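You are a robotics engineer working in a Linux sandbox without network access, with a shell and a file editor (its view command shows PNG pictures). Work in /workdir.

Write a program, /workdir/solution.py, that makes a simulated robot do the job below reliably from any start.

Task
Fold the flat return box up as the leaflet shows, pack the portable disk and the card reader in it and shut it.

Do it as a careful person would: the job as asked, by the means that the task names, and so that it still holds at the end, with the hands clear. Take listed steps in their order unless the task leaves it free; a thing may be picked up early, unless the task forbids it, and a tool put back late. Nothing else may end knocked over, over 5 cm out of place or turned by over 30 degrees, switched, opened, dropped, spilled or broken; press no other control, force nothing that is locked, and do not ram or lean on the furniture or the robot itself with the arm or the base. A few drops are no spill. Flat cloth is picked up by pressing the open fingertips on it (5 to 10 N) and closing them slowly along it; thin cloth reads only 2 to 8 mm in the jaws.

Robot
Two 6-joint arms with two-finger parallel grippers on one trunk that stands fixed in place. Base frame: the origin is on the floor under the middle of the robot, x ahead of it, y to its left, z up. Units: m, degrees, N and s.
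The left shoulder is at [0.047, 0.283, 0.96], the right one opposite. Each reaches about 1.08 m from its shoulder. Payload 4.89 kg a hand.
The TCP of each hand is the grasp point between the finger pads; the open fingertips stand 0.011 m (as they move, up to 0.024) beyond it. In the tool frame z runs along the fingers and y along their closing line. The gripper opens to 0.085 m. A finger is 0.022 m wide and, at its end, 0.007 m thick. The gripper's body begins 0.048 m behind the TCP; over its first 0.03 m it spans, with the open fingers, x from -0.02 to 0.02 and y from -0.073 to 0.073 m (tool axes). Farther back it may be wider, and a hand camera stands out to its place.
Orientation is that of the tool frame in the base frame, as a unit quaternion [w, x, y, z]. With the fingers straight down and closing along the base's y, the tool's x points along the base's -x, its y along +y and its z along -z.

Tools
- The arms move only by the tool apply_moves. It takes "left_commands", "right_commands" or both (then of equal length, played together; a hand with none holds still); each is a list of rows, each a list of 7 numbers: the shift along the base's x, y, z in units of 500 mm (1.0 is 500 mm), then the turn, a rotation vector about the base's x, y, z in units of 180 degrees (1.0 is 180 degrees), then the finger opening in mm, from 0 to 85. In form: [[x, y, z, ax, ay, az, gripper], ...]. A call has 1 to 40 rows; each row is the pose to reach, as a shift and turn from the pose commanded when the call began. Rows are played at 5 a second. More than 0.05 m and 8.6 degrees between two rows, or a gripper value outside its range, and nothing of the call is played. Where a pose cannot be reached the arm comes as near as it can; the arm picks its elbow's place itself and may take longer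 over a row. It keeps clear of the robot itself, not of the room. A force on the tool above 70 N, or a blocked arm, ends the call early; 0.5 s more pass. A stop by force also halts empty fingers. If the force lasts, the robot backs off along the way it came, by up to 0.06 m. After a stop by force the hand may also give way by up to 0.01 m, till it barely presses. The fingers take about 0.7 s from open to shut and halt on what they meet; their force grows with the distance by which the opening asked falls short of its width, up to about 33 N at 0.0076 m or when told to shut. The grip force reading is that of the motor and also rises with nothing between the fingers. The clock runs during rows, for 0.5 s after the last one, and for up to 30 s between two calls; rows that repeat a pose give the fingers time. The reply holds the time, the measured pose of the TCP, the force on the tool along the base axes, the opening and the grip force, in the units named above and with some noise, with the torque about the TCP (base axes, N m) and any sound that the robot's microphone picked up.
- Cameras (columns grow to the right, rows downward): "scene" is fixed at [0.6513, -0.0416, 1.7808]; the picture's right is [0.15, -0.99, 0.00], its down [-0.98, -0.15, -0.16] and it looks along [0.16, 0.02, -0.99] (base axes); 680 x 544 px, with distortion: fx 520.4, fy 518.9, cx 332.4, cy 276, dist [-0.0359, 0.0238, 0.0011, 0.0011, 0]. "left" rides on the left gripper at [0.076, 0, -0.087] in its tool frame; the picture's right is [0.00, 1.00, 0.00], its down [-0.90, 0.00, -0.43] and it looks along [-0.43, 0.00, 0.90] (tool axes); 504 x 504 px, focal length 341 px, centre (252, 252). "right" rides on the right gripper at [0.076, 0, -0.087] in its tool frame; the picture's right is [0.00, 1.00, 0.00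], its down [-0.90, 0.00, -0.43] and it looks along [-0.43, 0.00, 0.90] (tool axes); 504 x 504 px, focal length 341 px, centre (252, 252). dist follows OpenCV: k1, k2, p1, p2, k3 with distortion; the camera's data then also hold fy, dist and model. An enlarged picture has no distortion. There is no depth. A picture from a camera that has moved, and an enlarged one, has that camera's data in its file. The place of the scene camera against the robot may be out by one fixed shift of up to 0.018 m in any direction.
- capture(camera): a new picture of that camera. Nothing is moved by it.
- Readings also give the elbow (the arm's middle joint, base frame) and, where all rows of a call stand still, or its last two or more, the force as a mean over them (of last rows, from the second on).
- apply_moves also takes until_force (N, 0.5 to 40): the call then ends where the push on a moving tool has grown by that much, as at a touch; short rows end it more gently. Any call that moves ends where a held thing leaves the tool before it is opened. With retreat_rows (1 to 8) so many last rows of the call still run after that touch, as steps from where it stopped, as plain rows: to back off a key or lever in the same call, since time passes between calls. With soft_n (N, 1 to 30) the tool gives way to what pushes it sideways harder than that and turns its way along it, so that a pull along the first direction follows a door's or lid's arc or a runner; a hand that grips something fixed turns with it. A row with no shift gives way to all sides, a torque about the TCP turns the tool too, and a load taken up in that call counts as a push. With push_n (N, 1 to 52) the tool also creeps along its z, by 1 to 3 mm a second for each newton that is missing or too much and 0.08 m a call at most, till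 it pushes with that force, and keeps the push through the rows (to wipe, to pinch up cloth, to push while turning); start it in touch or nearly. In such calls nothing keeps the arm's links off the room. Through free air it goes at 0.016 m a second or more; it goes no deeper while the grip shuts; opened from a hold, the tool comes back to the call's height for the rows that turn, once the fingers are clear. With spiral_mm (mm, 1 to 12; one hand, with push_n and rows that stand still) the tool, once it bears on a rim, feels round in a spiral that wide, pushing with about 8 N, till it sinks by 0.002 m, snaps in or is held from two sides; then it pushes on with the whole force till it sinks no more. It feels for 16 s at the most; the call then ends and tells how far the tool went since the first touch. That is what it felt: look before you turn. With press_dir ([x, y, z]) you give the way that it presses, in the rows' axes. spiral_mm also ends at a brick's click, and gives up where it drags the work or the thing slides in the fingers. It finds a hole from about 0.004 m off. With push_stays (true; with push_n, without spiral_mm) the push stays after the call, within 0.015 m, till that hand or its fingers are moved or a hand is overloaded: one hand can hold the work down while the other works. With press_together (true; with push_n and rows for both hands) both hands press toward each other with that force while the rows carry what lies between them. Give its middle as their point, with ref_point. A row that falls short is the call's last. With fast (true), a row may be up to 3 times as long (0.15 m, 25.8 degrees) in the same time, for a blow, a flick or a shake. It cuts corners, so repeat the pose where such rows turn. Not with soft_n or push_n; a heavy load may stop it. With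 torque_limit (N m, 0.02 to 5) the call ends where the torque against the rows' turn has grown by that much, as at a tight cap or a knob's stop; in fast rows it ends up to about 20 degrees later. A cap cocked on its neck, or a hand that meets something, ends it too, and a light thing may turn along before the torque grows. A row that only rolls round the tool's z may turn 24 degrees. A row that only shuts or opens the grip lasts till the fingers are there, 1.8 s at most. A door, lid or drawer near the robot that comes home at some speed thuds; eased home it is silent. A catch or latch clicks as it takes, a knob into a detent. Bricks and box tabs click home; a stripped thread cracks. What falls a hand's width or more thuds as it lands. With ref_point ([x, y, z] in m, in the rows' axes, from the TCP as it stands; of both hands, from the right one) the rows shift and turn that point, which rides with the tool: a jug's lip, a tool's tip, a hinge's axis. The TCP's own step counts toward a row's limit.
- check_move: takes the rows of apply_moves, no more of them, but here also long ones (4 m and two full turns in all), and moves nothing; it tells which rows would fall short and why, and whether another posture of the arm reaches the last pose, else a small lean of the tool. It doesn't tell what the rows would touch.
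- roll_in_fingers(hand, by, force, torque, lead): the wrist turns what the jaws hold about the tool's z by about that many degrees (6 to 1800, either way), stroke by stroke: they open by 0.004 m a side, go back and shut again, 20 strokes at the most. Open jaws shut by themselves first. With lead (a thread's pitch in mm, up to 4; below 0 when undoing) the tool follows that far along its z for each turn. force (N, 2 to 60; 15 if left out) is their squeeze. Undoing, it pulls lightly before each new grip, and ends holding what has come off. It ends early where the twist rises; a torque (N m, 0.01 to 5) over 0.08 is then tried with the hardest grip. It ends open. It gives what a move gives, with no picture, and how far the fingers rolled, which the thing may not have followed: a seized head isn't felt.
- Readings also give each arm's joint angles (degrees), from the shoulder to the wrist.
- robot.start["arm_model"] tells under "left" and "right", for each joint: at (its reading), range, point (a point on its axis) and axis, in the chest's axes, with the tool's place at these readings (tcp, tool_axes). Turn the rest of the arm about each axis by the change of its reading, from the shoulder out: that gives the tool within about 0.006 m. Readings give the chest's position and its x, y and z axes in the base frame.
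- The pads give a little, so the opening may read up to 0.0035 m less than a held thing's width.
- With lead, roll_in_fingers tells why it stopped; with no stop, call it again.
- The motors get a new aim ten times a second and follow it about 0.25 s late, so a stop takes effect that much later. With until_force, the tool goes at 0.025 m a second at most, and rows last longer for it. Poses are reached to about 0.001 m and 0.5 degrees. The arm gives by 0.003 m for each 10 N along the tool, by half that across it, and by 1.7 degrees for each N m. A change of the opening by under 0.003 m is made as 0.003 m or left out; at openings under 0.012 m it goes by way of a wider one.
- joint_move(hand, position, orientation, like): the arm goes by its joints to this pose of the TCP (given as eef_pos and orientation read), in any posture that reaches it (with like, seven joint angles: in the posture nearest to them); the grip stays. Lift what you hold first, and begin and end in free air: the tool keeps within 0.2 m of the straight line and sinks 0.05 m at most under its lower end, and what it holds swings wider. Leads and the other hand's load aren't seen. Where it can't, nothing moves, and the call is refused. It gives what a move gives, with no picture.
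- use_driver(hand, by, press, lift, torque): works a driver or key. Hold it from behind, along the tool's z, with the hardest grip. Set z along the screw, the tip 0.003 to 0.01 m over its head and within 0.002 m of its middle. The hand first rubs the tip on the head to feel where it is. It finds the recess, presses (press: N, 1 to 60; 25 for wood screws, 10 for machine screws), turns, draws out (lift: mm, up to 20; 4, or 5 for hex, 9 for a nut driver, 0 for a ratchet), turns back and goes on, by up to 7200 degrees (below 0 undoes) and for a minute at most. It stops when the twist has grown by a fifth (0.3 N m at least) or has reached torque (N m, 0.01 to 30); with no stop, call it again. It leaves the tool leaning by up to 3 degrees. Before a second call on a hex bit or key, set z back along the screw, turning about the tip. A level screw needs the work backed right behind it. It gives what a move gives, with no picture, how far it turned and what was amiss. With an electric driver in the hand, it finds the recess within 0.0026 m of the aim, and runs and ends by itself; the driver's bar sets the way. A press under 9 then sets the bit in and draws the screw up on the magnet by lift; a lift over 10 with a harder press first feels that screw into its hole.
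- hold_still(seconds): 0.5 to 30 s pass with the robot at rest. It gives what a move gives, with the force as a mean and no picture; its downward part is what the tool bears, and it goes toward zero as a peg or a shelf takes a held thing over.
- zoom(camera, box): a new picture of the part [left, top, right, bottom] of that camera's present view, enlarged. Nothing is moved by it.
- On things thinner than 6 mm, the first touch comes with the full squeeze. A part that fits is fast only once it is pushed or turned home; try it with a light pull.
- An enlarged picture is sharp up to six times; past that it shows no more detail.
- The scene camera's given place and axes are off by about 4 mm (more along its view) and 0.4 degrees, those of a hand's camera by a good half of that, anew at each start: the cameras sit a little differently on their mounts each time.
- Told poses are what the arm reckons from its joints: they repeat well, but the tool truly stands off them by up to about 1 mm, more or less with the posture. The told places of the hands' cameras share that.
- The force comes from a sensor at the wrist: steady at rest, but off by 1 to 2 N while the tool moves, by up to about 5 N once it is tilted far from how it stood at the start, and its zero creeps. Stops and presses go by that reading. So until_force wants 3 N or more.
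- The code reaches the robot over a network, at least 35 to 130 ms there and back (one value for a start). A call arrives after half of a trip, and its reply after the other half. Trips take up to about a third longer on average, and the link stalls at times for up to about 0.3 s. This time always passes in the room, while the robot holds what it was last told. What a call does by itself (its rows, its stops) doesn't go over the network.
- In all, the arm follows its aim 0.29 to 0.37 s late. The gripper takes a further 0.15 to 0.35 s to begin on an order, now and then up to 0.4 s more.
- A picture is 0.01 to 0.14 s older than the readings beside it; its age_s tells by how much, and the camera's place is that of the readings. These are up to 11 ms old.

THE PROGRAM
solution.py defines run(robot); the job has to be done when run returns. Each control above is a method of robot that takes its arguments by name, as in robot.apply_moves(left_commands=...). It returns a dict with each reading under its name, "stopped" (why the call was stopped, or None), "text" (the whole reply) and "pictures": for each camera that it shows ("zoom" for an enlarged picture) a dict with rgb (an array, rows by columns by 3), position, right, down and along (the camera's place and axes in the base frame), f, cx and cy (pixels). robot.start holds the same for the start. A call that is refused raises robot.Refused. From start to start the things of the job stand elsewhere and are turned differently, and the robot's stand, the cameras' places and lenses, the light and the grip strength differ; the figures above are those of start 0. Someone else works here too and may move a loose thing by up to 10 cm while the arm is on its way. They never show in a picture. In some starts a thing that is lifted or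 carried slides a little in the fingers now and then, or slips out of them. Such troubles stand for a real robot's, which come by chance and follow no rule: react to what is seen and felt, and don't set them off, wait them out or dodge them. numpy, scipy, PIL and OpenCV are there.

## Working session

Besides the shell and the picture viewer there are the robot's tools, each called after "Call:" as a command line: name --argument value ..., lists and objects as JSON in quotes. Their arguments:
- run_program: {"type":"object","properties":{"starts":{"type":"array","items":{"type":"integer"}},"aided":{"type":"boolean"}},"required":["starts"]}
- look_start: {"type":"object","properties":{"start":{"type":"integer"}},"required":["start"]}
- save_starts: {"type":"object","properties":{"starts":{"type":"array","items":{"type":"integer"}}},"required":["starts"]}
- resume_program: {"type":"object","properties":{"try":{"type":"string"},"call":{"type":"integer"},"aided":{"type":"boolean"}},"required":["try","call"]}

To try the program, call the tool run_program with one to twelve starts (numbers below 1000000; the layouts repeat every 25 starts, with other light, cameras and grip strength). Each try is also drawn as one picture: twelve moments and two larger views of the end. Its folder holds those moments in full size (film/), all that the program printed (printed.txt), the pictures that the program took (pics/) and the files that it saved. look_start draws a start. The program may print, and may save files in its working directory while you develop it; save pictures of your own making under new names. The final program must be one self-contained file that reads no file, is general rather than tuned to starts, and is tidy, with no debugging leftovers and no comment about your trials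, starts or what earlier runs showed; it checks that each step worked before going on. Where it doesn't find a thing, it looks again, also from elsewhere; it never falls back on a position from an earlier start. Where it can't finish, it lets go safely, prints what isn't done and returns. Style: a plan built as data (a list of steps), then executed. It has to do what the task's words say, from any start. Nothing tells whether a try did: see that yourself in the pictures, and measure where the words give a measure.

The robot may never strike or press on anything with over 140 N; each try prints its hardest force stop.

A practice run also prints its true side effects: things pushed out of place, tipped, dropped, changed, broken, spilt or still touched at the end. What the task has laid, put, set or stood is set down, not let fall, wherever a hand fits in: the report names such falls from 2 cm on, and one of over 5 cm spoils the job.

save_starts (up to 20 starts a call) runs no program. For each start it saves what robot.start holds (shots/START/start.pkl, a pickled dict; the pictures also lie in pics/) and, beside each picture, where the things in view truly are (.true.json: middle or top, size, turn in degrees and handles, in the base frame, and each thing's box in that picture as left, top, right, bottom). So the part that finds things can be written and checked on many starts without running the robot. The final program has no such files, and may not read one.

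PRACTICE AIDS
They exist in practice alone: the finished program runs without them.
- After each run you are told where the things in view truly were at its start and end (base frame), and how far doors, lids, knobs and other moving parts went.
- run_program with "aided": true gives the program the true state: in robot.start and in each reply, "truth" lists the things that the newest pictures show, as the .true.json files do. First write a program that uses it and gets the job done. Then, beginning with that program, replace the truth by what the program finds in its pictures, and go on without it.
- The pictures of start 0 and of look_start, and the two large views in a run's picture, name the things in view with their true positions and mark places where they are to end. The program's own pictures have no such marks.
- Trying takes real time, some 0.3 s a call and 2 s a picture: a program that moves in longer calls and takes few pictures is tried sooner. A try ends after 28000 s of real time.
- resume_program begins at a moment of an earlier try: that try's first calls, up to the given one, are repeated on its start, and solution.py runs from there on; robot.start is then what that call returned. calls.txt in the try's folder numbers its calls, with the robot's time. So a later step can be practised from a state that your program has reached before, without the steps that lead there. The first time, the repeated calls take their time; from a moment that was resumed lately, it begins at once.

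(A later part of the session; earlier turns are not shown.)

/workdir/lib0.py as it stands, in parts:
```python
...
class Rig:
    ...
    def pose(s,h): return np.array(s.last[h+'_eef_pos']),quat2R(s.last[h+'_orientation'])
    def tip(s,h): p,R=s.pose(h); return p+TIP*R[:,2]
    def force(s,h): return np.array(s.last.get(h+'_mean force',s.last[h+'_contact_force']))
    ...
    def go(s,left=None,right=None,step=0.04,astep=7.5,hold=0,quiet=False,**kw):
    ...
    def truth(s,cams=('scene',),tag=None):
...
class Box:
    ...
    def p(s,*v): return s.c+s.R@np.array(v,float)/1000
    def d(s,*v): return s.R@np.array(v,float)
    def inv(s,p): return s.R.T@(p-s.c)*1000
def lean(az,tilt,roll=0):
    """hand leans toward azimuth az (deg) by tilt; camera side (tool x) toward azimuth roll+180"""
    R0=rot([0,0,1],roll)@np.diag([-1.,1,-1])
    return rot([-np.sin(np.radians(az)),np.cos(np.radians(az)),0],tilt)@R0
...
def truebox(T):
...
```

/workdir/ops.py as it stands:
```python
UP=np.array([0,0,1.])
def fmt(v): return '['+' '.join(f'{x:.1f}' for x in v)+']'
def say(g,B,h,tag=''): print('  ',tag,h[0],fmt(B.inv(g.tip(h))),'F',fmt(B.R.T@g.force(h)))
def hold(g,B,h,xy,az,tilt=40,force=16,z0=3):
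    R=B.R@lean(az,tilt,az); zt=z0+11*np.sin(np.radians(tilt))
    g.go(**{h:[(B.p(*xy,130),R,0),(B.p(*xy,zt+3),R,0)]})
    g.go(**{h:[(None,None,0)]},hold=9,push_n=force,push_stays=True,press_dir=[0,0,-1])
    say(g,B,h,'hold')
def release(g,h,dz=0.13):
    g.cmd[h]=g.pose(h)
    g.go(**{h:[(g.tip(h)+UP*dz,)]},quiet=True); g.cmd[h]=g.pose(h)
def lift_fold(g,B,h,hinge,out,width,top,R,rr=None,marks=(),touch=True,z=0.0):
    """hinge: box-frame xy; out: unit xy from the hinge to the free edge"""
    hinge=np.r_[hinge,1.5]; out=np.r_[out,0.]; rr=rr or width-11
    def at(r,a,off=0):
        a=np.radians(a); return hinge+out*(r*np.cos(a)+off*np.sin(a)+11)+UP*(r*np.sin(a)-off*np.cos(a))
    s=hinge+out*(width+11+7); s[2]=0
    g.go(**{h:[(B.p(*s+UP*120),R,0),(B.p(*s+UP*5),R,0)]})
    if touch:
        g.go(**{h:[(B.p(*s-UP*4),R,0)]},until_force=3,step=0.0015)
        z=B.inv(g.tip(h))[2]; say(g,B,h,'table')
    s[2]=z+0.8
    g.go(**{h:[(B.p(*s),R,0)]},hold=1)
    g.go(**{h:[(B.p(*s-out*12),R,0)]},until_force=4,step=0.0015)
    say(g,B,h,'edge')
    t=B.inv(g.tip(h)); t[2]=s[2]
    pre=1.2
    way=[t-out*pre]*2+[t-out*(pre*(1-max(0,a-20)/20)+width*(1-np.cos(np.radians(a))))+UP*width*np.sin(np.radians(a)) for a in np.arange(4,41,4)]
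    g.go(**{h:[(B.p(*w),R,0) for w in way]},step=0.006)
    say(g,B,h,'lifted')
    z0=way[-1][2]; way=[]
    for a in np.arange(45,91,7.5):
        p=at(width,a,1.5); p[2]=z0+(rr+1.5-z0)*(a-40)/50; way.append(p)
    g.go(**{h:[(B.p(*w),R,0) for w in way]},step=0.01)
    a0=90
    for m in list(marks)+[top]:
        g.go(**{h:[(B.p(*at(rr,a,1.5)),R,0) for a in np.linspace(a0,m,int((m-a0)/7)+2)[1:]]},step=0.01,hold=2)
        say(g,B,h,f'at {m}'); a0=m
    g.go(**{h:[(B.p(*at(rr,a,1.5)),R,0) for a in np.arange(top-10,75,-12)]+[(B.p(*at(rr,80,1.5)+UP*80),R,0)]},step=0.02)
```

```bash
cd /workdir; python3 - <<'E'
s=open('ops.py').read()
a=s.index("    s=hinge+out*(width+11+7)"); b=s.index("    z0=way[-1][2]")
s=s[:a]+'''    s=hinge+out*(width+11+4); s[2]=0
    g.go(**{h:[(B.p(*s+UP*120),R,0),(B.p(*s+UP*4),R,0)]},hold=1); g.cmd[h]=g.pose(h)
    if touch:
        g.go(**{h:[(B.p(*s-UP*4),R,0)]},until_force=3,step=0.0015)
        z=B.inv(g.tip(h))[2]; say(g,B,h,'table')
    s[2]=z+0.5
    g.go(**{h:[(B.p(*s),R,0)]},hold=1)
    way=[s]*7+[s-out*width*(1-np.cos(np.radians(a)))+UP*width*np.sin(np.radians(a)) for a in (2,4,7,10,14,18,22,26,30)]
    g.go(**{h:[(B.p(*w),R,0) for w in way]},push_n=7,press_dir=(-B.d(*out)).tolist())
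    say(g,B,h,'lifted '+fmt(way[-1]-out*4))
    e=B.inv(g.tip(h))-(way[-1]-out*4)
    if abs(e@out)>5: raise RuntimeError('missed')
    g.cmd[h]=(g.cmd[h][0]-B.d(*out)*0.002,R)
    way=[at(width,a,1.5)-UP*2 for a in (36,42)]
    g.go(**{h:[(B.p(*w),R,0) for w in way]},step=0.01)
    say(g,B,h,'42')
'''+s[b:]
s=s.replace("(a-40)/50","(a-42)/48").replace("np.arange(45,91,7.5)","np.arange(48,91,7)")
open('ops.py','w').write(s)
E
cat > e1.py <<'E'
def run(robot):
    g=Rig(robot); B=Box(0.8166,0.1296,-14.8)
    hold(g,B,'right',(15,-35),-100,force=20)
    lift_fold(g,B,'left',(-91.5,25),(-1,0),53.5,155,B.R@lean(0,0,0),marks=(110,130,140,148))
    release(g,'right')
    g.go(right=[(np.array([0.65,-0.2,0.95]),lean(0,0,0))])
    B=truebox(g.truth(('scene','left'),'a'))
    R=B.R@lean(0,0,90)
    g.go(left=[(B.p(-91.5,30,110),R,40),(B.p(-91.5,30,22),R,40),(None,None,0)],hold=3)
    say(g,B,'left','pinch'); print(g.last['left_finger_gap'])
    B2=Box(0.76,0.22,0)
    g.go(left=[(B2.p(-91.5,30,22.5),lean(0,0,90),0)],step=0.015,astep=3,hold=2)
    say(g,B2,'left','moved')
    g.go(left=[(None,None,40)],hold=2)
    release(g,'left',0.15)
    B=truebox(g.truth(('scene','left'),'b'))
    hold(g,B,'right',(-15,-35),-100,force=20)
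    lift_fold(g,B,'left',(91.5,25),(1,0),53.5,150,B.R@lean(0,0,0),marks=(130,140))
    B=truebox(g.truth(('scene','left','right'),'c'))
E
cat lib0.py ops.py e1.py > solution.py
```

```text
(no output)
```

Call:
run_program --starts '[0]' --aided true

```text
start 0: the program crashed; ended at 64 s after 27 calls; force stops 0; side effects: return box is still touched; picture: runs/011_start0/film.png
truly, at the start (base frame, m): flat return box middle [0.817, 0.13, 0.741], turned -15.0 degrees; portable disk middle [0.735, -0.142, 0.748], turned -48.0 degrees; flat return box inside top [0.817, 0.131, 0.743], turned -15.0 degrees; card reader middle [0.958, -0.103, 0.748], turned 65.0 degrees; flat return box left back ear middle [0.728, 0.259, 0.741], turned to 0.0 degrees (shut 90.0, open 0.0); flat return box left side middle [0.702, 0.16, 0.741], turned to -0.0 degrees (shut 90.0, open 0.0); flat return box left front ear middle [0.676, 0.06, 0.741], turned to -0.0 degrees (shut 90.0, open 0.0); flat return box left lid wing middle [0.765, 0.355, 0.741], turned to 0.0 degrees (shut 90.0, open 0.0); flat return box back wall middle [0.843, 0.229, 0.741], turned to -0.0 degrees (shut 90.0, open 0.0); flat return box lid middle [0.868, 0.324, 0.741], turned to 0.0 degrees (shut 90.0, open 0.0); flat return box front wall middle [0.79, 0.03, 0.741], turned to -0.0 degrees (shut 90.0, open 0.0); flat return box wall top middle [0.783, 0.001, 0.741], turned to -0.0 degrees (shut 90.0, open 0.0); flat return box inner wall middle [0.775, -0.028, 0.741], turned to -0.0 degrees (shut 90.0, open 0.0); flat return box lid flap middle [0.891, 0.415, 0.741], turned to 0.0 degrees (shut 90.0, open 0.0); flat return box right back ear middle [0.957, 0.199, 0.741],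 turned to 0.0 degrees (shut 90.0, open 0.0); flat return box right side middle [0.931, 0.1, 0.741], turned to -0.0 degrees (shut 90.0, open 0.0)
truly, at the end (base frame, m): flat return box middle [0.817, 0.13, 0.741], turned -15.0 degrees; portable disk middle [0.735, -0.142, 0.748], turned -48.0 degrees; flat return box inside top [0.817, 0.131, 0.743], turned -15.0 degrees; card reader middle [0.958, -0.103, 0.748], turned 65.0 degrees; flat return box front wall middle [0.791, 0.03, 0.741], turned to 0.0 degrees (shut 90.0, open 0.0); flat return box wall top middle [0.783, 0.001, 0.742], turned to -0.0 degrees (shut 90.0, open 0.0); flat return box left side middle [0.702, 0.16, 0.741], turned to 0.0 degrees (shut 90.0, open 0.0); flat return box left front ear middle [0.677, 0.06, 0.741], turned to 0.0 degrees (shut 90.0, open 0.0); flat return box inner wall middle [0.775, -0.028, 0.742], turned to -0.0 degrees (shut 90.0, open 0.0); flat return box right side middle [0.931, 0.1, 0.741], turned to 0.0 degrees (shut 90.0, open 0.0); flat return box right front ear middle [0.905, 0.0, 0.742], turned to 0.0 degrees (shut 90.0, open 0.0); flat return box back wall middle [0.843, 0.23, 0.741], turned to 0.0 degrees (shut 90.0, open 0.0); flat return box right back ear middle [0.957, 0.199, 0.742], turned to 0.0 degrees (shut 90.0, open 0.0); flat return box left back ear middle [0.729, 0.259, 0.741], turned to 0.0 degrees (shut 90.0, open 0.0); flat return box lid middle [0.868, 0.324, 0.742], turned to -0.0 degrees (shut 90.0, open 0.0); leaflet middle [1.176, 0.121, 0.873], turned -78.0 degrees
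truly, parts that move: flat return box left back ear turns from 90 (shut) to 0 (open) degrees: 0 at the start, 0 to 0 on the way, 0 at the end; flat return box left side turns from 90 (shut) to 0 (open) degrees: -0 at the start, -0 to -0 on the way, 0 at the end; flat return box left front ear turns from 90 (shut) to 0 (open) degrees: -0 at the start, -0 to -0 on the way, 0 at the end; flat return box left lid wing turns from 90 (shut) to 0 (open) degrees: 0 at the start, 0 to 0 on the way, -0 at the end; flat return box back wall turns from 90 (shut) to 0 (open) degrees: -0 at the start, -0 to -0 on the way, 0 at the end; flat return box lid turns from 90 (shut) to 0 (open) degrees: 0 at the start, 0 to 0 on the way, -0 at the end; flat return box front wall turns from 90 (shut) to 0 (open) degrees: -0 at the start, -0 to -0 on the way, 0 at the end; flat return box wall top turns from 90 (shut) to 0 (open) degrees: -0 at the start, -0 to -0 on the way, -0 at the end
   hold r [14.9 -34.5 9.6] F [-0.9 -1.6 16.1]
   table l [-160.1 25.0 0.2] F [0.0 0.6 1.2]
   lifted [-148.8 25.0 27.5] l [-145.8 25.1 27.1] F [-0.0 0.9 0.0]
   42 l [-144.8 25.2 34.4] F [-0.3 0.1 0.0]
   at 110 l [-91.2 25.1 42.0] F [-0.5 0.5 0.4]
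   at 130 l [-77.8 25.7 35.3] F [-0.4 0.2 0.2]
   at 140 l [-72.7 25.5 30.3] F [-0.4 0.3 0.5]
   at 148 l [-69.1 26.0 25.5] F [-0.0 0.6 -0.1]
   at 155 l [-66.6 25.2 20.9] F [-0.8 0.4 0.5]
T a [0.817, 0.13, 0.741] -15.0 0 {}
   box [816.6 129.7] -14.8
   pinch l [-93.2 30.3 21.0] F [-0.4 0.4 0.5]
0.0
   moved l [-92.6 31.1 21.9] F [-0.2 0.4 -0.0]
T b [0.817, 0.13, 0.741] -15.0 0 {}
   box [816.6 129.7] -14.8
   hold r [-14.9 -35.1 9.3] F [-1.6 -1.8 16.5]
  short left 137.9 ['left hand out of reach, approached as far as the arm can: row 12 (row 12: joint 3 at its end (1 is at the shoulder); short by 0.01 m and 3.0 degrees)']
Traceback (most recent call last):
  File "solution.py", line 169, in run
    lift_fold(g,B,'left',(91.5,25),(1,0),53.5,150,B.R@lean(0,0,0),marks=(130,140))
    ~~~~~~~~~^^^^^^^^^^^^^^^^^^^^^^^^^^^^^^^^^^^^^^^^^^^^^^^^^^^^^^^^^^^^^^^^^^^^^
  File "solution.py", line 128, in lift_fold
    g.go(**{h:[(B.p(*s+UP*120),R,0),(B.p(*s+UP*4),R,0)]},hold=1); g.cmd[h]=g.pose(h)
    ~~~~^^^^^^^^^^^^^^^^^^^^^^^^^^^^^^^^^^^^^^^^^^^^^^^^^^^^^^^^
  File "solution.py", line 74, in go
    if e>0.02 and not s.last['stopped'] and not kw: raise RuntimeError('short')
                                                    ^^^^^^^^^^^^^^^^^^^^^^^^^^^
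RuntimeError: short
```

```bash
cd /workdir; python3 - <<'E'
s=open('ops.py').read()
a=s.index("    g.go(**{h:[(B.p(*s),R,0)]},hold=1)\n    way=[s]*7"); b=s.index("    z0=way[-1][2]")
s=s[:a]+'''    g.go(**{h:[(B.p(*s),R,0)]},hold=2); f0=g.force(h)
    d=4.0
    for i in range(10):
        s=s-out*d
        g.go(**{h:[(B.p(*s),R,0)]},hold=2,step=0.002)
        n=(g.force(h)-f0)@B.d(*out)
        if n>5.5: break
        d=1.5 if n<1.5 else max(0.6,(7-n)/2.6)
    say(g,B,h,f'edge {i} {n:.1f} cmd {fmt(s)}')
    arc=lambda a: s-out*(width*(1-np.cos(np.radians(a)))-1.5*np.sin(np.radians(a)))+UP*width*np.sin(np.radians(a))
    g.go(**{h:[(B.p(*arc(a)),R,0) for a in (2,4,7,10,14,18,22)]},hold=2)
    say(g,B,h,'lifted')
    if (g.force(h)-f0)@B.d(*out)<2.5: raise RuntimeError('missed')
    way=[arc(28)+out*1,arc(34)+out*2-UP,at(width,42,1.5)-UP*4]
    g.go(**{h:[(B.p(*w),R,0) for w in way]},step=0.01,hold=2)
    say(g,B,h,'42')
'''+s[b:]
open('ops.py','w').write(s)
E
cat lib0.py ops.py e1.py > solution.py
```

```text
(no output)
```

Call:
run_program --starts '[0]' --aided true

```text
start 0: the program crashed; ended at 21 s after 9 calls; force stops 0; side effects: return box is still touched; picture: runs/012_start0/film.png
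truly, at the start (base frame, m): flat return box middle [0.817, 0.13, 0.741], turned -15.0 degrees; portable disk middle [0.735, -0.142, 0.748], turned -48.0 degrees; flat return box inside top [0.817, 0.131, 0.743], turned -15.0 degrees; card reader middle [0.958, -0.103, 0.748], turned 65.0 degrees; flat return box left back ear middle [0.728, 0.259, 0.741], turned to 0.0 degrees (shut 90.0, open 0.0); flat return box left side middle [0.702, 0.16, 0.741], turned to -0.0 degrees (shut 90.0, open 0.0); flat return box left front ear middle [0.676, 0.06, 0.741], turned to -0.0 degrees (shut 90.0, open 0.0); flat return box left lid wing middle [0.765, 0.355, 0.741], turned to 0.0 degrees (shut 90.0, open 0.0); flat return box back wall middle [0.843, 0.229, 0.741], turned to -0.0 degrees (shut 90.0, open 0.0); flat return box lid middle [0.868, 0.324, 0.741], turned to 0.0 degrees (shut 90.0, open 0.0); flat return box front wall middle [0.79, 0.03, 0.741], turned to -0.0 degrees (shut 90.0, open 0.0); flat return box wall top middle [0.783, 0.001, 0.741], turned to -0.0 degrees (shut 90.0, open 0.0); flat return box inner wall middle [0.775, -0.028, 0.741], turned to -0.0 degrees (shut 90.0, open 0.0); flat return box lid flap middle [0.891, 0.415, 0.741], turned to 0.0 degrees (shut 90.0, open 0.0); flat return box right back ear middle [0.957, 0.199, 0.741], turned to 0.0 degrees (shut 90.0, open 0.0); flat return box right side middle [0.931, 0.1, 0.741], turned to -0.0 degrees (shut 90.0, open 0.0)
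truly, at the end (base frame, m): flat return box middle [0.817, 0.13, 0.741], turned -15.0 degrees; portable disk middle [0.735, -0.142, 0.748], turned -48.0 degrees; flat return box inside top [0.817, 0.131, 0.743], turned -15.0 degrees; card reader middle [0.958, -0.103, 0.748], turned 65.0 degrees; flat return box left side middle [0.702, 0.16, 0.741], turned to 0.0 degrees (shut 90.0, open 0.0); flat return box front wall middle [0.79, 0.03, 0.741], turned to 0.0 degrees (shut 90.0, open 0.0); flat return box wall top middle [0.783, 0.001, 0.742], turned to -0.0 degrees (shut 90.0, open 0.0); flat return box left back ear middle [0.729, 0.259, 0.741], turned to 0.0 degrees (shut 90.0, open 0.0); flat return box inner wall middle [0.775, -0.028, 0.742], turned to -0.0 degrees (shut 90.0, open 0.0); flat return box right side middle [0.931, 0.1, 0.741], turned to 0.0 degrees (shut 90.0, open 0.0); flat return box right front ear middle [0.905, 0.0, 0.742], turned to 0.0 degrees (shut 90.0, open 0.0); flat return box left front ear middle [0.677, 0.06, 0.741], turned to 0.0 degrees (shut 90.0, open 0.0); flat return box back wall middle [0.843, 0.229, 0.741], turned to 0.0 degrees (shut 90.0, open 0.0); flat return box right back ear middle [0.957, 0.199, 0.741], turned to 0.0 degrees (shut 90.0, open 0.0); flat return box left lid wing middle [0.765, 0.355, 0.742], turned to -0.0 degrees (shut 90.0, open 0.0); flat return box lid middle [0.868, 0.324, 0.742], turned to -0.0 degrees (shut 90.0, open 0.0)
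truly, parts that move: flat return box left back ear turns from 90 (shut) to 0 (open) degrees: 0 at the start, 0 to 0 on the way, 0 at the end; flat return box left side turns from 90 (shut) to 0 (open) degrees: -0 at the start, -0 to -0 on the way, 0 at the end; flat return box left front ear turns from 90 (shut) to 0 (open) degrees: -0 at the start, -0 to -0 on the way, 0 at the end; flat return box left lid wing turns from 90 (shut) to 0 (open) degrees: 0 at the start, 0 to 0 on the way, -0 at the end; flat return box back wall turns from 90 (shut) to 0 (open) degrees: -0 at the start, -0 to -0 on the way, 0 at the end; flat return box lid turns from 90 (shut) to 0 (open) degrees: 0 at the start, 0 to 0 on the way, -0 at the end; flat return box front wall turns from 90 (shut) to 0 (open) degrees: -0 at the start, -0 to -0 on the way, 0 at the end; flat return box wall top turns from 90 (shut) to 0 (open) degrees: -0 at the start, -0 to -0 on the way, -0 at the end
   hold r [15.0 -34.6 9.6] F [-0.9 -1.6 16.2]
   table l [-160.3 24.9 0.0] F [0.0 0.7 1.0]
   edge 2 6.1 cmd [-153.1 25.0 0.5] l [-155.3 25.4 0.1] F [-5.9 0.8 0.7]
   lifted l [-149.5 24.8 19.8] F [-0.4 -0.1 -0.6]
Traceback (most recent call last):
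  File "solution.py", line 161, in run
    lift_fold(g,B,'left',(-91.5,25),(-1,0),53.5,155,B.R@lean(0,0,0),marks=(110,130,140,148))
    ~~~~~~~~~^^^^^^^^^^^^^^^^^^^^^^^^^^^^^^^^^^^^^^^^^^^^^^^^^^^^^^^^^^^^^^^^^^^^^^^^^^^^^^^
  File "solution.py", line 145, in lift_fold
    if (g.force(h)-f0)@B.d(*out)<2.5: raise RuntimeError('missed')
                                      ^^^^^^^^^^^^^^^^^^^^^^^^^^^^
RuntimeError: missed
```

```bash
cd /workdir; cat runs/012_start0/calls.txt | tail -4; cat > e1.py <<'E'
def ang(g,n='left side',cam='left'):
    T={t['name'][16:]:t for t in g.r.capture(camera=cam)['truth']}
    return T.get(n,{}).get('now')
def run(robot):
    g=Rig(robot); B=Box(0.8166,0.1296,-14.8); h='left'; R=g.pose(h)[1]
    s=B.inv(g.tip(h)); out=np.array([-1,0,0.]); width=53.5
    arc=lambda a: s-out*(width*(1-np.cos(np.radians(a)))-1.5*np.sin(np.radians(a)))+UP*width*np.sin(np.radians(a))
    for a in (1,2,3,4,6,8,10,12,14,17,20,24):
        g.go(**{h:[(B.p(*arc(a)),R,0)]},hold=2)
        say(g,B,h,f'{a} {ang(g)}')
E
cat lib0.py ops.py e1.py > solution.py
```

```text
6 15.2 s apply_moves
7 16.6 s apply_moves
8 18.0 s apply_moves
9 20.6 s apply_moves
```

Call:
resume_program --try "012_start0" --call 8 --aided true

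```text
start 0: the program ran to its end; ended at 37 s after 24 calls; force stops 0; side effects: return box is still touched; picture: runs/013_start0/film.png
truly, at the start (base frame, m): flat return box middle [0.817, 0.13, 0.741], turned -15.0 degrees; portable disk middle [0.735, -0.142, 0.748], turned -48.0 degrees; flat return box inside top [0.817, 0.131, 0.743], turned -15.0 degrees; card reader middle [0.958, -0.103, 0.748], turned 65.0 degrees; flat return box left back ear middle [0.728, 0.259, 0.741], turned to 0.0 degrees (shut 90.0, open 0.0); flat return box left side middle [0.702, 0.16, 0.741], turned to -0.0 degrees (shut 90.0, open 0.0); flat return box left front ear middle [0.676, 0.06, 0.741], turned to -0.0 degrees (shut 90.0, open 0.0); flat return box left lid wing middle [0.765, 0.355, 0.741], turned to 0.0 degrees (shut 90.0, open 0.0); flat return box back wall middle [0.843, 0.229, 0.741], turned to -0.0 degrees (shut 90.0, open 0.0); flat return box lid middle [0.868, 0.324, 0.741], turned to 0.0 degrees (shut 90.0, open 0.0); flat return box front wall middle [0.79, 0.03, 0.741], turned to -0.0 degrees (shut 90.0, open 0.0); flat return box wall top middle [0.783, 0.001, 0.741], turned to -0.0 degrees (shut 90.0, open 0.0); flat return box inner wall middle [0.775, -0.028, 0.741], turned to -0.0 degrees (shut 90.0, open 0.0); flat return box lid flap middle [0.891, 0.415, 0.741], turned to 0.0 degrees (shut 90.0, open 0.0); flat return box right back ear middle [0.957, 0.199, 0.741], turned to 0.0 degrees (shut 90.0, open 0.0); flat return box right side middle [0.931, 0.1, 0.741], turned to -0.0 degrees (shut 90.0, open 0.0)
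truly, at the end (base frame, m): flat return box middle [0.817, 0.13, 0.741], turned -15.0 degrees; portable disk middle [0.735, -0.142, 0.748], turned -48.0 degrees; flat return box inside top [0.818, 0.131, 0.743], turned -15.0 degrees; card reader middle [0.958, -0.103, 0.748], turned 65.0 degrees; flat return box left side middle [0.703, 0.16, 0.742], turned to 0.1 degrees (shut 90.0, open 0.0); flat return box front wall middle [0.791, 0.03, 0.741], turned to 0.0 degrees (shut 90.0, open 0.0); flat return box wall top middle [0.783, 0.001, 0.742], turned to -0.0 degrees (shut 90.0, open 0.0); flat return box left back ear middle [0.729, 0.259, 0.742], turned to 0.0 degrees (shut 90.0, open 0.0); flat return box inner wall middle [0.776, -0.028, 0.742], turned to -0.0 degrees (shut 90.0, open 0.0); flat return box right side middle [0.931, 0.099, 0.741], turned to 0.0 degrees (shut 90.0, open 0.0); flat return box right front ear middle [0.905, 0.0, 0.742], turned to 0.0 degrees (shut 90.0, open 0.0); flat return box left front ear middle [0.677, 0.061, 0.742], turned to 0.0 degrees (shut 90.0, open 0.0); flat return box back wall middle [0.843, 0.229, 0.741], turned to 0.0 degrees (shut 90.0, open 0.0); flat return box right back ear middle [0.957, 0.199, 0.742], turned to 0.0 degrees (shut 90.0, open 0.0); flat return box left lid wing middle [0.766, 0.355, 0.742], turned to -0.0 degrees (shut 90.0, open 0.0); flat return box lid middle [0.868, 0.324, 0.742], turned to -0.0 degrees (shut 90.0, open 0.0)
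truly, parts that move: flat return box left back ear turns from 90 (shut) to 0 (open) degrees: 0 at the start, 0 to 0 on the way, 0 at the end; flat return box left side turns from 90 (shut) to 0 (open) degrees: -0 at the start, -0 to 7.3 on the way, 0.1 at the end; flat return box left front ear turns from 90 (shut) to 0 (open) degrees: -0 at the start, -0 to -0 on the way, 0 at the end; flat return box left lid wing turns from 90 (shut) to 0 (open) degrees: 0 at the start, 0 to 0 on the way, -0 at the end; flat return box back wall turns from 90 (shut) to 0 (open) degrees: -0 at the start, -0 to -0 on the way, 0 at the end; flat return box lid turns from 90 (shut) to 0 (open) degrees: 0 at the start, 0 to 0 on the way, -0 at the end; flat return box front wall turns from 90 (shut) to 0 (open) degrees: -0 at the start, -0 to -0 on the way, 0 at the end; flat return box wall top turns from 90 (shut) to 0 (open) degrees: -0 at the start, -0 to -0 on the way, -0 at the end
   1 0.6 l [-155.0 25.7 0.7] F [-5.7 0.8 0.2]
   2 1.1 l [-154.9 25.7 1.2] F [-5.6 0.8 0.0]
   3 1.7 l [-155.0 25.3 1.7] F [-5.6 0.9 -0.1]
   4 2.7 l [-155.0 25.5 2.6] F [-5.6 0.9 -0.5]
   6 4.9 l [-154.8 25.5 4.6] F [-5.4 0.9 -1.1]
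   8 6.6 l [-154.5 25.6 6.5] F [-5.7 1.1 -1.7]
   10 7.2 l [-154.3 25.3 8.3] F [-5.8 0.7 -1.5]
   12 0.1 l [-152.2 25.3 11.2] F [-0.7 0.7 -0.2]
   14 0.1 l [-151.7 25.4 12.8] F [-0.2 -0.0 0.4]
   17 0.1 l [-151.1 25.4 15.3] F [-0.3 0.3 -0.0]
   20 0.1 l [-150.1 25.1 18.6] F [-0.3 0.5 -0.6]
   24 0.1 l [-148.7 25.7 22.1] F [-0.2 0.7 -0.5]
```

```bash
cd /workdir; python3 - <<'E'
s=open('ops.py').read()
a=s.index("def lift_fold")
s=s[:a]+'''def pry(g,B,h,hinge,out,width,R,top=35,load=13,z=None):
    hinge=np.r_[hinge,1.5]; out=np.r_[out,0.]
    s=hinge+out*(width+11+4); s[2]=0
    g.go(**{h:[(B.p(*s+UP*120),R,0),(B.p(*s+UP*4),R,0)]},hold=1); g.cmd[h]=g.pose(h)
    if z is None:
        g.go(**{h:[(B.p(*s-UP*4),R,0)]},until_force=3,step=0.0015)
        z=B.inv(g.tip(h))[2]
    s[2]=z+0.4
    g.go(**{h:[(B.p(*s),R,0)]},hold=2); f0=g.force(h)
    d=5.5
    for i in range(10):
        s=s-out*d
        g.go(**{h:[(B.p(*s),R,0)]},hold=2,step=0.002)
        n=(g.force(h)-f0)@B.d(*out)
        if n>load-1.2: break
        d=2.5 if n<1.5 else (load-n)/2.6
    say(g,B,h,f'z {z:.1f} edge {i} {n:.1f} cmd {fmt(s)}')
    pre=n/2.8; w=width-pre
    arc=lambda a: s-out*(w*(1-np.cos(np.radians(a))))+UP*w*np.sin(np.radians(a))
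    g.go(**{h:[(B.p(*arc(a)),R,0) for a in np.arange(3,top+1,3.2)]},hold=2)
    say(g,B,h,'lifted')
    if (g.force(h)-f0)@B.d(*out)<2.5: raise RuntimeError('missed')
    s=s+out*(pre+4)
    g.go(**{h:[(B.p(*arc(top)+out*(pre+2)-UP*3),R,0),(B.p(*s+UP*10),R,0),(B.p(*s+UP*1.5),R,0)]},step=0.01)
    return z
def fold(g,B,h,hinge,out,width,top,R,rr=None,marks=(),a0=14):
    hinge=np.r_[hinge,1.5]; out=np.r_[out,0.]; rr=rr or width-11
    def at(r,a,off=0):
        a=np.radians(a); return hinge+out*(r*np.cos(a)+off*np.sin(a)+11)+UP*(r*np.sin(a)-off*np.cos(a))
    def face(a): return at(width,a,1.5)-UP*(width-rr)-out*np.interp(a,[30,60],[2.5,0])
    b=a0
    for m in (25,40,60,90):
        g.go(**{h:[(B.p(*face(a)),R,0) for a in np.linspace(b,m,int((m-b)/6)+2)]},step=0.01,hold=2); b=m
        say(g,B,h,f'at {m}')
    for m in list(marks)+[top]:
        g.go(**{h:[(B.p(*at(rr,a,1.5)),R,0) for a in np.linspace(b,m,int((m-b)/7)+2)[1:]]},step=0.01,hold=2)
        say(g,B,h,f'at {m}'); b=m
    g.go(**{h:[(B.p(*at(rr,a,1.5)),R,0) for a in np.arange(top-10,75,-12)]+[(B.p(*at(rr,80,1.5)+UP*80),R,0)]},step=0.02)
def lift_fold(g,B,h,hinge,out,width,top,R,marks=(),load=13):
    pry(g,B,h,hinge,out,width,R,load=load); fold(g,B,h,hinge,out,width,top,R,marks=marks)
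'''
s=s.replace("g.go(**{h:[(None,None,0)]},hold=9,","g.go(**{h:[(None,None,0)]},hold=11,")
open('ops.py','w').write(s)
E
cat > e1.py <<'E'
def run(robot):
    g=Rig(robot); B=Box(0.8166,0.1296,-14.8)
    hold(g,B,'right',(15,-35),-100,force=32)
    lift_fold(g,B,'left',(-91.5,25),(-1,0),53.5,155,B.R@lean(0,0,0),marks=(110,130,140,148))
    release(g,'right')
    g.go(right=[(np.array([0.65,-0.2,0.95]),lean(0,0,0))])
    B=truebox(g.truth(('scene','left'),'a'))
    R=B.R@lean(0,0,90)
    g.go(left=[(B.p(-91.5,30,110),R,40),(B.p(-91.5,30,22),R,40),(None,None,0)],hold=3)
    say(g,B,'left','pinch'); print(g.last['left_finger_gap'])
    B2=Box(0.76,0.22,0)
    g.go(left=[(B2.p(-91.5,30,22.5),lean(0,0,90),0)],step=0.015,astep=3,hold=2)
    say(g,B2,'left','moved')
    g.go(left=[(None,None,40)],hold=2)
    release(g,'left',0.15)
    B=truebox(g.truth(('scene','left'),'b'))
    hold(g,B,'right',(-15,-35),-100,force=32)
    lift_fold(g,B,'left',(91.5,25),(1,0),53.5,150,B.R@lean(0,0,0),marks=(130,140))
    B=truebox(g.truth(('scene','left','right'),'c'))
E
cat lib0.py ops.py e1.py > solution.py
```

```text
(no output)
```

Call:
run_program --starts '[0]' --aided true

```text
start 0: the program ran to its end; ended at 106 s after 49 calls; force stops 0; side effects: return box is still touched; picture: runs/014_start0/film.png
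truly, at the start (base frame, m): flat return box middle [0.817, 0.13, 0.741], turned -15.0 degrees; portable disk middle [0.735, -0.142, 0.748], turned -48.0 degrees; flat return box inside top [0.817, 0.131, 0.743], turned -15.0 degrees; card reader middle [0.958, -0.103, 0.748], turned 65.0 degrees; flat return box left back ear middle [0.728, 0.259, 0.741], turned to 0.0 degrees (shut 90.0, open 0.0); flat return box left side middle [0.702, 0.16, 0.741], turned to -0.0 degrees (shut 90.0, open 0.0); flat return box left front ear middle [0.676, 0.06, 0.741], turned to -0.0 degrees (shut 90.0, open 0.0); flat return box left lid wing middle [0.765, 0.355, 0.741], turned to 0.0 degrees (shut 90.0, open 0.0); flat return box back wall middle [0.843, 0.229, 0.741], turned to -0.0 degrees (shut 90.0, open 0.0); flat return box lid middle [0.868, 0.324, 0.741], turned to 0.0 degrees (shut 90.0, open 0.0); flat return box front wall middle [0.79, 0.03, 0.741], turned to -0.0 degrees (shut 90.0, open 0.0); flat return box wall top middle [0.783, 0.001, 0.741], turned to -0.0 degrees (shut 90.0, open 0.0); flat return box inner wall middle [0.775, -0.028, 0.741], turned to -0.0 degrees (shut 90.0, open 0.0); flat return box lid flap middle [0.891, 0.415, 0.741], turned to 0.0 degrees (shut 90.0, open 0.0); flat return box right back ear middle [0.957, 0.199, 0.741], turned to 0.0 degrees (shut 90.0, open 0.0); flat return box right side middle [0.931, 0.1, 0.741], turned to -0.0 degrees (shut 90.0, open 0.0)
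truly, at the end (base frame, m): flat return box middle [0.761, 0.22, 0.741], turned 0.0 degrees; portable disk middle [0.735, -0.142, 0.748], turned -48.0 degrees; flat return box inside top [0.76, 0.222, 0.743], turned 0.0 degrees; card reader middle [0.958, -0.103, 0.748], turned 65.0 degrees; flat return box front wall middle [0.761, 0.117, 0.741], turned to 0.0 degrees (shut 90.0, open 0.0); flat return box wall top middle [0.761, 0.087, 0.742], turned to 0.0 degrees (shut 90.0, open 0.0); flat return box left side middle [0.665, 0.219, 0.768], turned to 81.6 degrees (shut 90.0, open 0.0); flat return box left front ear middle [0.661, 0.117, 0.767], turned to -10.4 degrees (shut 90.0, open 0.0); flat return box inner wall middle [0.762, 0.057, 0.742], turned to 0.0 degrees (shut 90.0, open 0.0); flat return box right side middle [0.858, 0.22, 0.768], turned to 77.9 degrees (shut 90.0, open 0.0); flat return box right front ear middle [0.86, 0.118, 0.767], turned to -3.1 degrees (shut 90.0, open 0.0); flat return box right back ear middle [0.858, 0.323, 0.767], turned to -3.0 degrees (shut 90.0, open 0.0); flat return box back wall middle [0.76, 0.323, 0.741], turned to 0.0 degrees (shut 90.0, open 0.0); flat return box left back ear middle [0.659, 0.321, 0.767], turned to -10.3 degrees (shut 90.0, open 0.0); flat return box right lid wing middle [0.866, 0.425, 0.742], turned to 0.1 degrees (shut 90.0, open 0.0); flat return box lid middle [0.759, 0.421, 0.742], turned to -0.1 degrees (shut 90.0, open 0.0)
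truly, parts that move: flat return box left back ear turns from 90 (shut) to 0 (open) degrees: 0 at the start, -28.3 to 0 on the way, -10.3 at the end; flat return box left side turns from 90 (shut) to 0 (open) degrees: -0 at the start, -0 to 147.3 on the way, 81.6 at the end; flat return box left front ear turns from 90 (shut) to 0 (open) degrees: -0 at the start, -28.4 to -0 on the way, -10.4 at the end; flat return box left lid wing turns from 90 (shut) to 0 (open) degrees: 0 at the start, 0 to 0 on the way, 0 at the end; flat return box back wall turns from 90 (shut) to 0 (open) degrees: -0 at the start, -0 to 0.2 on the way, 0 at the end; flat return box lid turns from 90 (shut) to 0 (open) degrees: 0 at the start, -0.1 to 0 on the way, -0.1 at the end; flat return box front wall turns from 90 (shut) to 0 (open) degrees: -0 at the start, -0 to 0.1 on the way, 0 at the end; flat return box wall top turns from 90 (shut) to 0 (open) degrees: -0 at the start, -0 to -0 on the way, 0 at the end
   hold r [14.9 -34.7 9.5] F [-3.0 -3.0 25.8]
   z 0.0 edge 1 14.5 cmd [-150.3 25.0 0.4] l [-155.1 25.7 -0.2] F [-14.6 2.0 2.3]
   lifted l [-146.3 26.1 28.6] F [-17.3 2.1 5.5]
   at 25 l [-150.7 25.4 11.1] F [-6.4 -0.1 -0.1]
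   at 40 l [-144.9 25.4 22.6] F [-7.0 0.4 -0.3]
   at 60 l [-132.1 25.6 35.6] F [-5.7 1.2 1.4]
   at 90 l [-105.0 26.0 43.7] F [-3.4 0.7 0.3]
   at 110 l [-90.3 25.5 42.0] F [-4.3 1.4 1.2]
   at 130 l [-77.0 25.7 35.9] F [-2.2 0.1 2.5]
   at 140 l [-71.5 25.5 31.2] F [-3.9 0.3 4.9]
   at 148 l [-68.6 25.7 28.0] F [-6.8 -0.1 7.9]
   at 155 l [-66.0 25.5 24.7] F [-9.1 0.8 11.8]
T a [0.818, 0.13, 0.741] -15.0 0 {'ls': 81.7, 'lbe': -10.4, 'lfe': -10.4}
   box [817.8 129.8] -15.0
   pinch l [-91.7 30.5 21.6] F [-0.2 0.8 0.6]
0.0029
   moved l [-91.5 30.6 22.5] F [0.3 0.2 0.0]
T b [0.76, 0.219, 0.742] 0.0 0 {'ls': 81.7, 'lbe': -10.4, 'lfe': -10.4}
   box [760.4 219.5] 0.2
   hold r [-15.1 -35.1 9.2] F [-4.7 -2.2 25.9]
   z -0.3 edge 1 13.5 cmd [151.2 25.0 0.1] l [155.5 25.7 1.4] F [13.5 1.3 0.2]
   lifted l [145.9 25.6 30.6] F [10.8 0.7 2.2]
   at 25 l [150.8 25.2 12.4] F [5.7 -0.9 -0.3]
   at 40 l [144.0 25.0 23.6] F [5.3 -0.5 -0.6]
   at 60 l [131.2 25.3 36.1] F [3.3 -0.1 -1.7]
   at 90 l [104.8 25.3 44.5] F [3.2 -0.3 0.7]
   at 130 l [76.7 25.2 35.6] F [2.3 -0.1 2.9]
   at 140 l [72.4 25.1 32.0] F [4.4 -0.4 4.0]
   at 150 l [69.3 25.4 28.5] F [7.0 -0.3 8.0]
T c [0.761, 0.22, 0.741] 0.0 0 {'ls': 81.6, 'lfe': -10.4, 'rs': 77.9, 'rfe': -3.1, 'rbe': -3.0, 'lbe': -10.3}
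   box [760.5 219.8] 0.4
```

```bash
cd /workdir; cat >> ops.py <<'E'
def hold2(g,B,h,xy,R,force=25):
    zt=3+11*abs(R[2,0])+6*abs(R[2,1])
    g.go(**{h:[(B.p(*xy,140),R,0),(B.p(*xy,zt+3),R,0)]})
    g.go(**{h:[(None,None,0)]},hold=11,push_n=force,push_stays=True,press_dir=[0,0,-1])
    say(g,B,h,'hold')
def ear(g,B,h,sx,sy,side,top,R,z=22,l=44,start=-25):
    zc=z+12
    hinge=np.array([sx*(91.5+zc*np.cos(np.radians(side))),sy*73.2,z])
    def at(a):
        a=np.radians(a); d=np.array([-sx*np.sin(a),sy*np.cos(a),0]); n=np.array([sx*np.cos(a),sy*np.sin(a),0])
        m=R.T@B.d(*n); k=np.hypot(m[0],m[1])
        return hinge+d*l+n*(1.5+max(11*abs(m[0])+6*abs(m[1]),7*abs(m[0])+12*abs(m[1])))
    g.go(**{h:[(B.p(*at(start)*[1,1,0]+UP*100),R,0),(B.p(*at(start)),R,0)]})
    b=start
    for m in (45,90,top):
        g.go(**{h:[(B.p(*at(a)),R,0) for a in np.linspace(b,m,int((m-b)/9)+2)[1:]]},hold=2); b=m
        say(g,B,h,f'ear {m}')
    g.truth((h,),None)
    g.go(**{h:[(B.p(*at(a)),R,0) for a in np.arange(top-12,70,-15)]+[(B.p(*at(70)*[1,1,0]+UP*100),R,0)]})
E
cat > e1.py <<'E'
def run(robot):
    robot.start=robot.hold_still(seconds=0.5)
    g=Rig(robot); B=Box(0.7605,0.2198,0.4)
    R=B.R@lean(0,0,0)
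    ear(g,B,'left',1,1,78,155,R)
    ear(g,B,'left',-1,1,82,155,R)
    release(g,'right')
    g.go(right=[(np.array([0.7,-0.05,0.9]),lean(0,0,0))])
    B=truebox(g.truth(('scene','left'),'a'))
    hold2(g,B,'left',(0,45),B.R@lean(90,35,0),30)
    R=B.R@lean(-135,20,0)
    ear(g,B,'right',1,-1,78,155,R,z=28)
    ear(g,B,'right',-1,-1,82,155,B.R@lean(-135,8,0))
    g.go(right=[(B.p(0,-205,150),B.R@lean(0,0,90))])
    B=truebox(g.truth(('scene','right','left'),'b'))
E
cat lib0.py ops.py e1.py > solution.py
```

```text
(no output)
```

Call:
resume_program --try "014_start0" --call 49 --aided true

```text
start 0: the program ran to its end; ended at 176 s after 35 calls; force stops 0; side effects: return box is still touched; picture: runs/015_start0/film.png
truly, at the start (base frame, m): flat return box middle [0.817, 0.13, 0.741], turned -15.0 degrees; portable disk middle [0.735, -0.142, 0.748], turned -48.0 degrees; flat return box inside top [0.817, 0.131, 0.743], turned -15.0 degrees; card reader middle [0.958, -0.103, 0.748], turned 65.0 degrees; flat return box left back ear middle [0.728, 0.259, 0.741], turned to 0.0 degrees (shut 90.0, open 0.0); flat return box left side middle [0.702, 0.16, 0.741], turned to -0.0 degrees (shut 90.0, open 0.0); flat return box left front ear middle [0.676, 0.06, 0.741], turned to -0.0 degrees (shut 90.0, open 0.0); flat return box left lid wing middle [0.765, 0.355, 0.741], turned to 0.0 degrees (shut 90.0, open 0.0); flat return box back wall middle [0.843, 0.229, 0.741], turned to -0.0 degrees (shut 90.0, open 0.0); flat return box lid middle [0.868, 0.324, 0.741], turned to 0.0 degrees (shut 90.0, open 0.0); flat return box front wall middle [0.79, 0.03, 0.741], turned to -0.0 degrees (shut 90.0, open 0.0); flat return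 box wall top middle [0.783, 0.001, 0.741], turned to -0.0 degrees (shut 90.0, open 0.0); flat return box inner wall middle [0.775, -0.028, 0.741], turned to -0.0 degrees (shut 90.0, open 0.0); flat return box lid flap middle [0.891, 0.415, 0.741], turned to 0.0 degrees (shut 90.0, open 0.0); flat return box right back ear middle [0.957, 0.199, 0.741], turned to 0.0 degrees (shut 90.0, open 0.0); flat return box right side middle [0.931, 0.1, 0.741], turned to -0.0 degrees (shut 90.0, open 0.0)
truly, at the end (base frame, m): flat return box middle [0.762, 0.22, 0.741], turned 0.0 degrees; portable disk middle [0.735, -0.142, 0.748], turned -48.0 degrees; flat return box inside top [0.762, 0.222, 0.743], turned 0.0 degrees; card reader middle [0.958, -0.103, 0.748], turned 65.0 degrees; flat return box back wall middle [0.761, 0.324, 0.741], turned to 0.2 degrees (shut 90.0, open 0.0); flat return box left back ear middle [0.692, 0.297, 0.774], turned to 81.7 degrees (shut 90.0, open 0.0); flat return box right back ear middle [0.834, 0.298, 0.776], turned to 81.6 degrees (shut 90.0, open 0.0); flat return box left side middle [0.664, 0.22, 0.767], turned to 76.6 degrees (shut 90.0, open 0.0); flat return box right side middle [0.862, 0.221, 0.767], turned to 70.1 degrees (shut 90.0, open 0.0); flat return box lid middle [0.761, 0.422, 0.742], turned to -0.2 degrees (shut 90.0, open 0.0); flat return box left front ear middle [0.693, 0.142, 0.774], turned to 81.6 degrees (shut 90.0, open 0.0); flat return box right front ear middle [0.835, 0.142, 0.776], turned to 79.9 degrees (shut 90.0, open 0.0); flat return box front wall middle [0.762, 0.117, 0.742], turned to 0.0 degrees (shut 90.0, open 0.0); flat return box inner wall middle [0.762, 0.058, 0.742], turned to -0.0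 degrees (shut 90.0, open 0.0); flat return box left lid wing middle [0.653, 0.424, 0.742], turned to 0.0 degrees (shut 90.0, open 0.0); flat return box right lid wing middle [0.868, 0.425, 0.742], turned to 0.1 degrees (shut 90.0, open 0.0)
truly, parts that move: flat return box left back ear turns from 90 (shut) to 0 (open) degrees: 0 at the start, -28.3 to 155.3 on the way, 81.7 at the end; flat return box left side turns from 90 (shut) to 0 (open) degrees: -0 at the start, -0 to 147.3 on the way, 76.6 at the end; flat return box left front ear turns from 90 (shut) to 0 (open) degrees: -0 at the start, -28.4 to 155.4 on the way, 81.6 at the end; flat return box left lid wing turns from 90 (shut) to 0 (open) degrees: 0 at the start, 0 to 0 on the way, 0 at the end; flat return box back wall turns from 90 (shut) to 0 (open) degrees: -0 at the start, -0 to 0.2 on the way, 0.2 at the end; flat return box lid turns from 90 (shut) to 0 (open) degrees: 0 at the start, -0.2 to 0 on the way, -0.2 at the end; flat return box front wall turns from 90 (shut) to 0 (open) degrees: -0 at the start, -0 to 0.1 on the way, 0 at the end; flat return box wall top turns from 90 (shut) to 0 (open) degrees: -0 at the start, -0 to -0 on the way, 0 at the end
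   ear 45 l [77.9 115.4 21.9] F [1.7 0.9 0.1]
   ear 90 l [54.4 86.9 21.7] F [0.5 1.7 -0.0]
   ear 155 l [66.9 39.0 21.8] F [-0.5 1.3 -0.1]
T None [0.761, 0.22, 0.741] 0.0 0 {'rbe': 155.4, 'rs': 72.0, 'ls': 81.6, 'lfe': -10.3, 'rfe': -3.1, 'lbe': -10.3}
   ear 45 l [-76.0 115.5 21.5] F [-2.0 0.8 -0.3]
   ear 90 l [-52.6 87.1 21.6] F [-0.6 1.6 0.4]
   ear 155 l [-65.0 39.6 22.1] F [0.8 1.1 0.3]
T None [0.761, 0.22, 0.741] 0.0 0 {'lbe': 155.3, 'ls': 76.3, 'lfe': -10.3, 'rs': 71.8, 'rfe': -3.1, 'rbe': 81.6}
T a [0.761, 0.22, 0.741] 0.0 0 {'lbe': 81.7, 'ls': 76.2, 'rbe': 81.6, 'rs': 71.8, 'lfe': -10.3}
   box [760.8 220.3] 0.4
   hold l [-0.6 45.4 3.8] F [-7.6 -1.9 24.5]
   ear 45 r [79.3 -115.1 29.1] F [2.5 -0.9 0.1]
   ear 90 r [56.1 -86.5 28.8] F [1.6 -1.5 0.0]
   ear 155 r [68.8 -38.5 28.9] F [0.6 -1.1 0.3]
T None [0.761, 0.22, 0.741] 0.0 0 {'rfe': 151.9, 'rs': 70.2, 'lbe': 81.7, 'rbe': 81.6, 'ls': 76.2, 'lfe': -10.3}
   ear 45 r [-76.3 -114.4 22.4] F [-0.9 -0.5 0.0]
   ear 90 r [-51.9 -86.4 23.1] F [0.0 -0.9 -0.1]
   ear 155 r [-64.8 -39.1 22.5] F [1.1 -0.9 0.2]
T None [0.762, 0.22, 0.741] 0.0 0 {'lfe': 155.4, 'ls': 76.9, 'lbe': 81.7, 'rbe': 81.6, 'rs': 70.1, 'rfe': 79.9}
T b [0.762, 0.22, 0.741] 0.0 0 {'lbe': 81.7, 'rbe': 81.6, 'ls': 76.6, 'rs': 70.1, 'lfe': 81.6, 'rfe': 79.9}
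   box [761.7 220.4] 0.3
```

```bash
cd /workdir; cat >> ops.py <<'E'
def support(B,R,n):
    m=R.T@B.d(*n); return 11*abs(m[0])+6*abs(m[1])
E
cat > e1.py <<'E'
def run(robot):
    robot.start=robot.hold_still(seconds=0.5)
    g=Rig(robot); B=Box(0.7617,0.2204,0.3); h='right'
    R=B.R@lean(0,0,90); X=-10
    pry(g,B,h,(X,-76.5),(0,-1),111.7,R,top=22,load=8)
    g.truth(('right',),None)
    hinge=np.array([X,-76.5,1.5]); out=np.array([0,-1.,0]); width=111.7
    def face(a):
        a=np.radians(a); return hinge+out*(width*np.cos(a)+1.5*np.sin(a)+11)+UP*(width*np.sin(a)-1.5*np.cos(a)-12)
    b=8
    for m in (25,40,60,90):
        g.go(**{h:[(B.p(*(face(a)-out*np.interp(a,[30,60],[2.5,0]))),R,0) for a in np.linspace(b,m,int((m-b)/4)+2)]},step=0.01,hold=2); b=m
        say(g,B,h,f'at {m}'); g.truth(('right','left'),f'a{m}')
    piv=np.array([X,-74,56.]); b=0
    for m in (30,60,90,120,140):
        way=[]
        for a in np.linspace(b,m,5)[1:]:
            Ra=B.R@lean(-90,min(20,a/3),90); a=np.radians(a); d=np.array([0,np.sin(a),np.cos(a)]); n=np.array([0,-np.cos(a),np.sin(a)])
            way.append((B.p(*(piv+d*42+n*(2.5+support(B,Ra,n)))),Ra,0))
        g.go(right=way,hold=2); b=m
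        say(g,B,h,f'roll {m}'); g.truth(('right','left'),f'b{m}')
    g.go(right=[(B.p(X,-70,90),),(B.p(X,-140,160),)],step=0.015)
    g.truth(('scene','right','left'),'c')
E
cat lib0.py ops.py e1.py > solution.py
```

```text
(no output)
```

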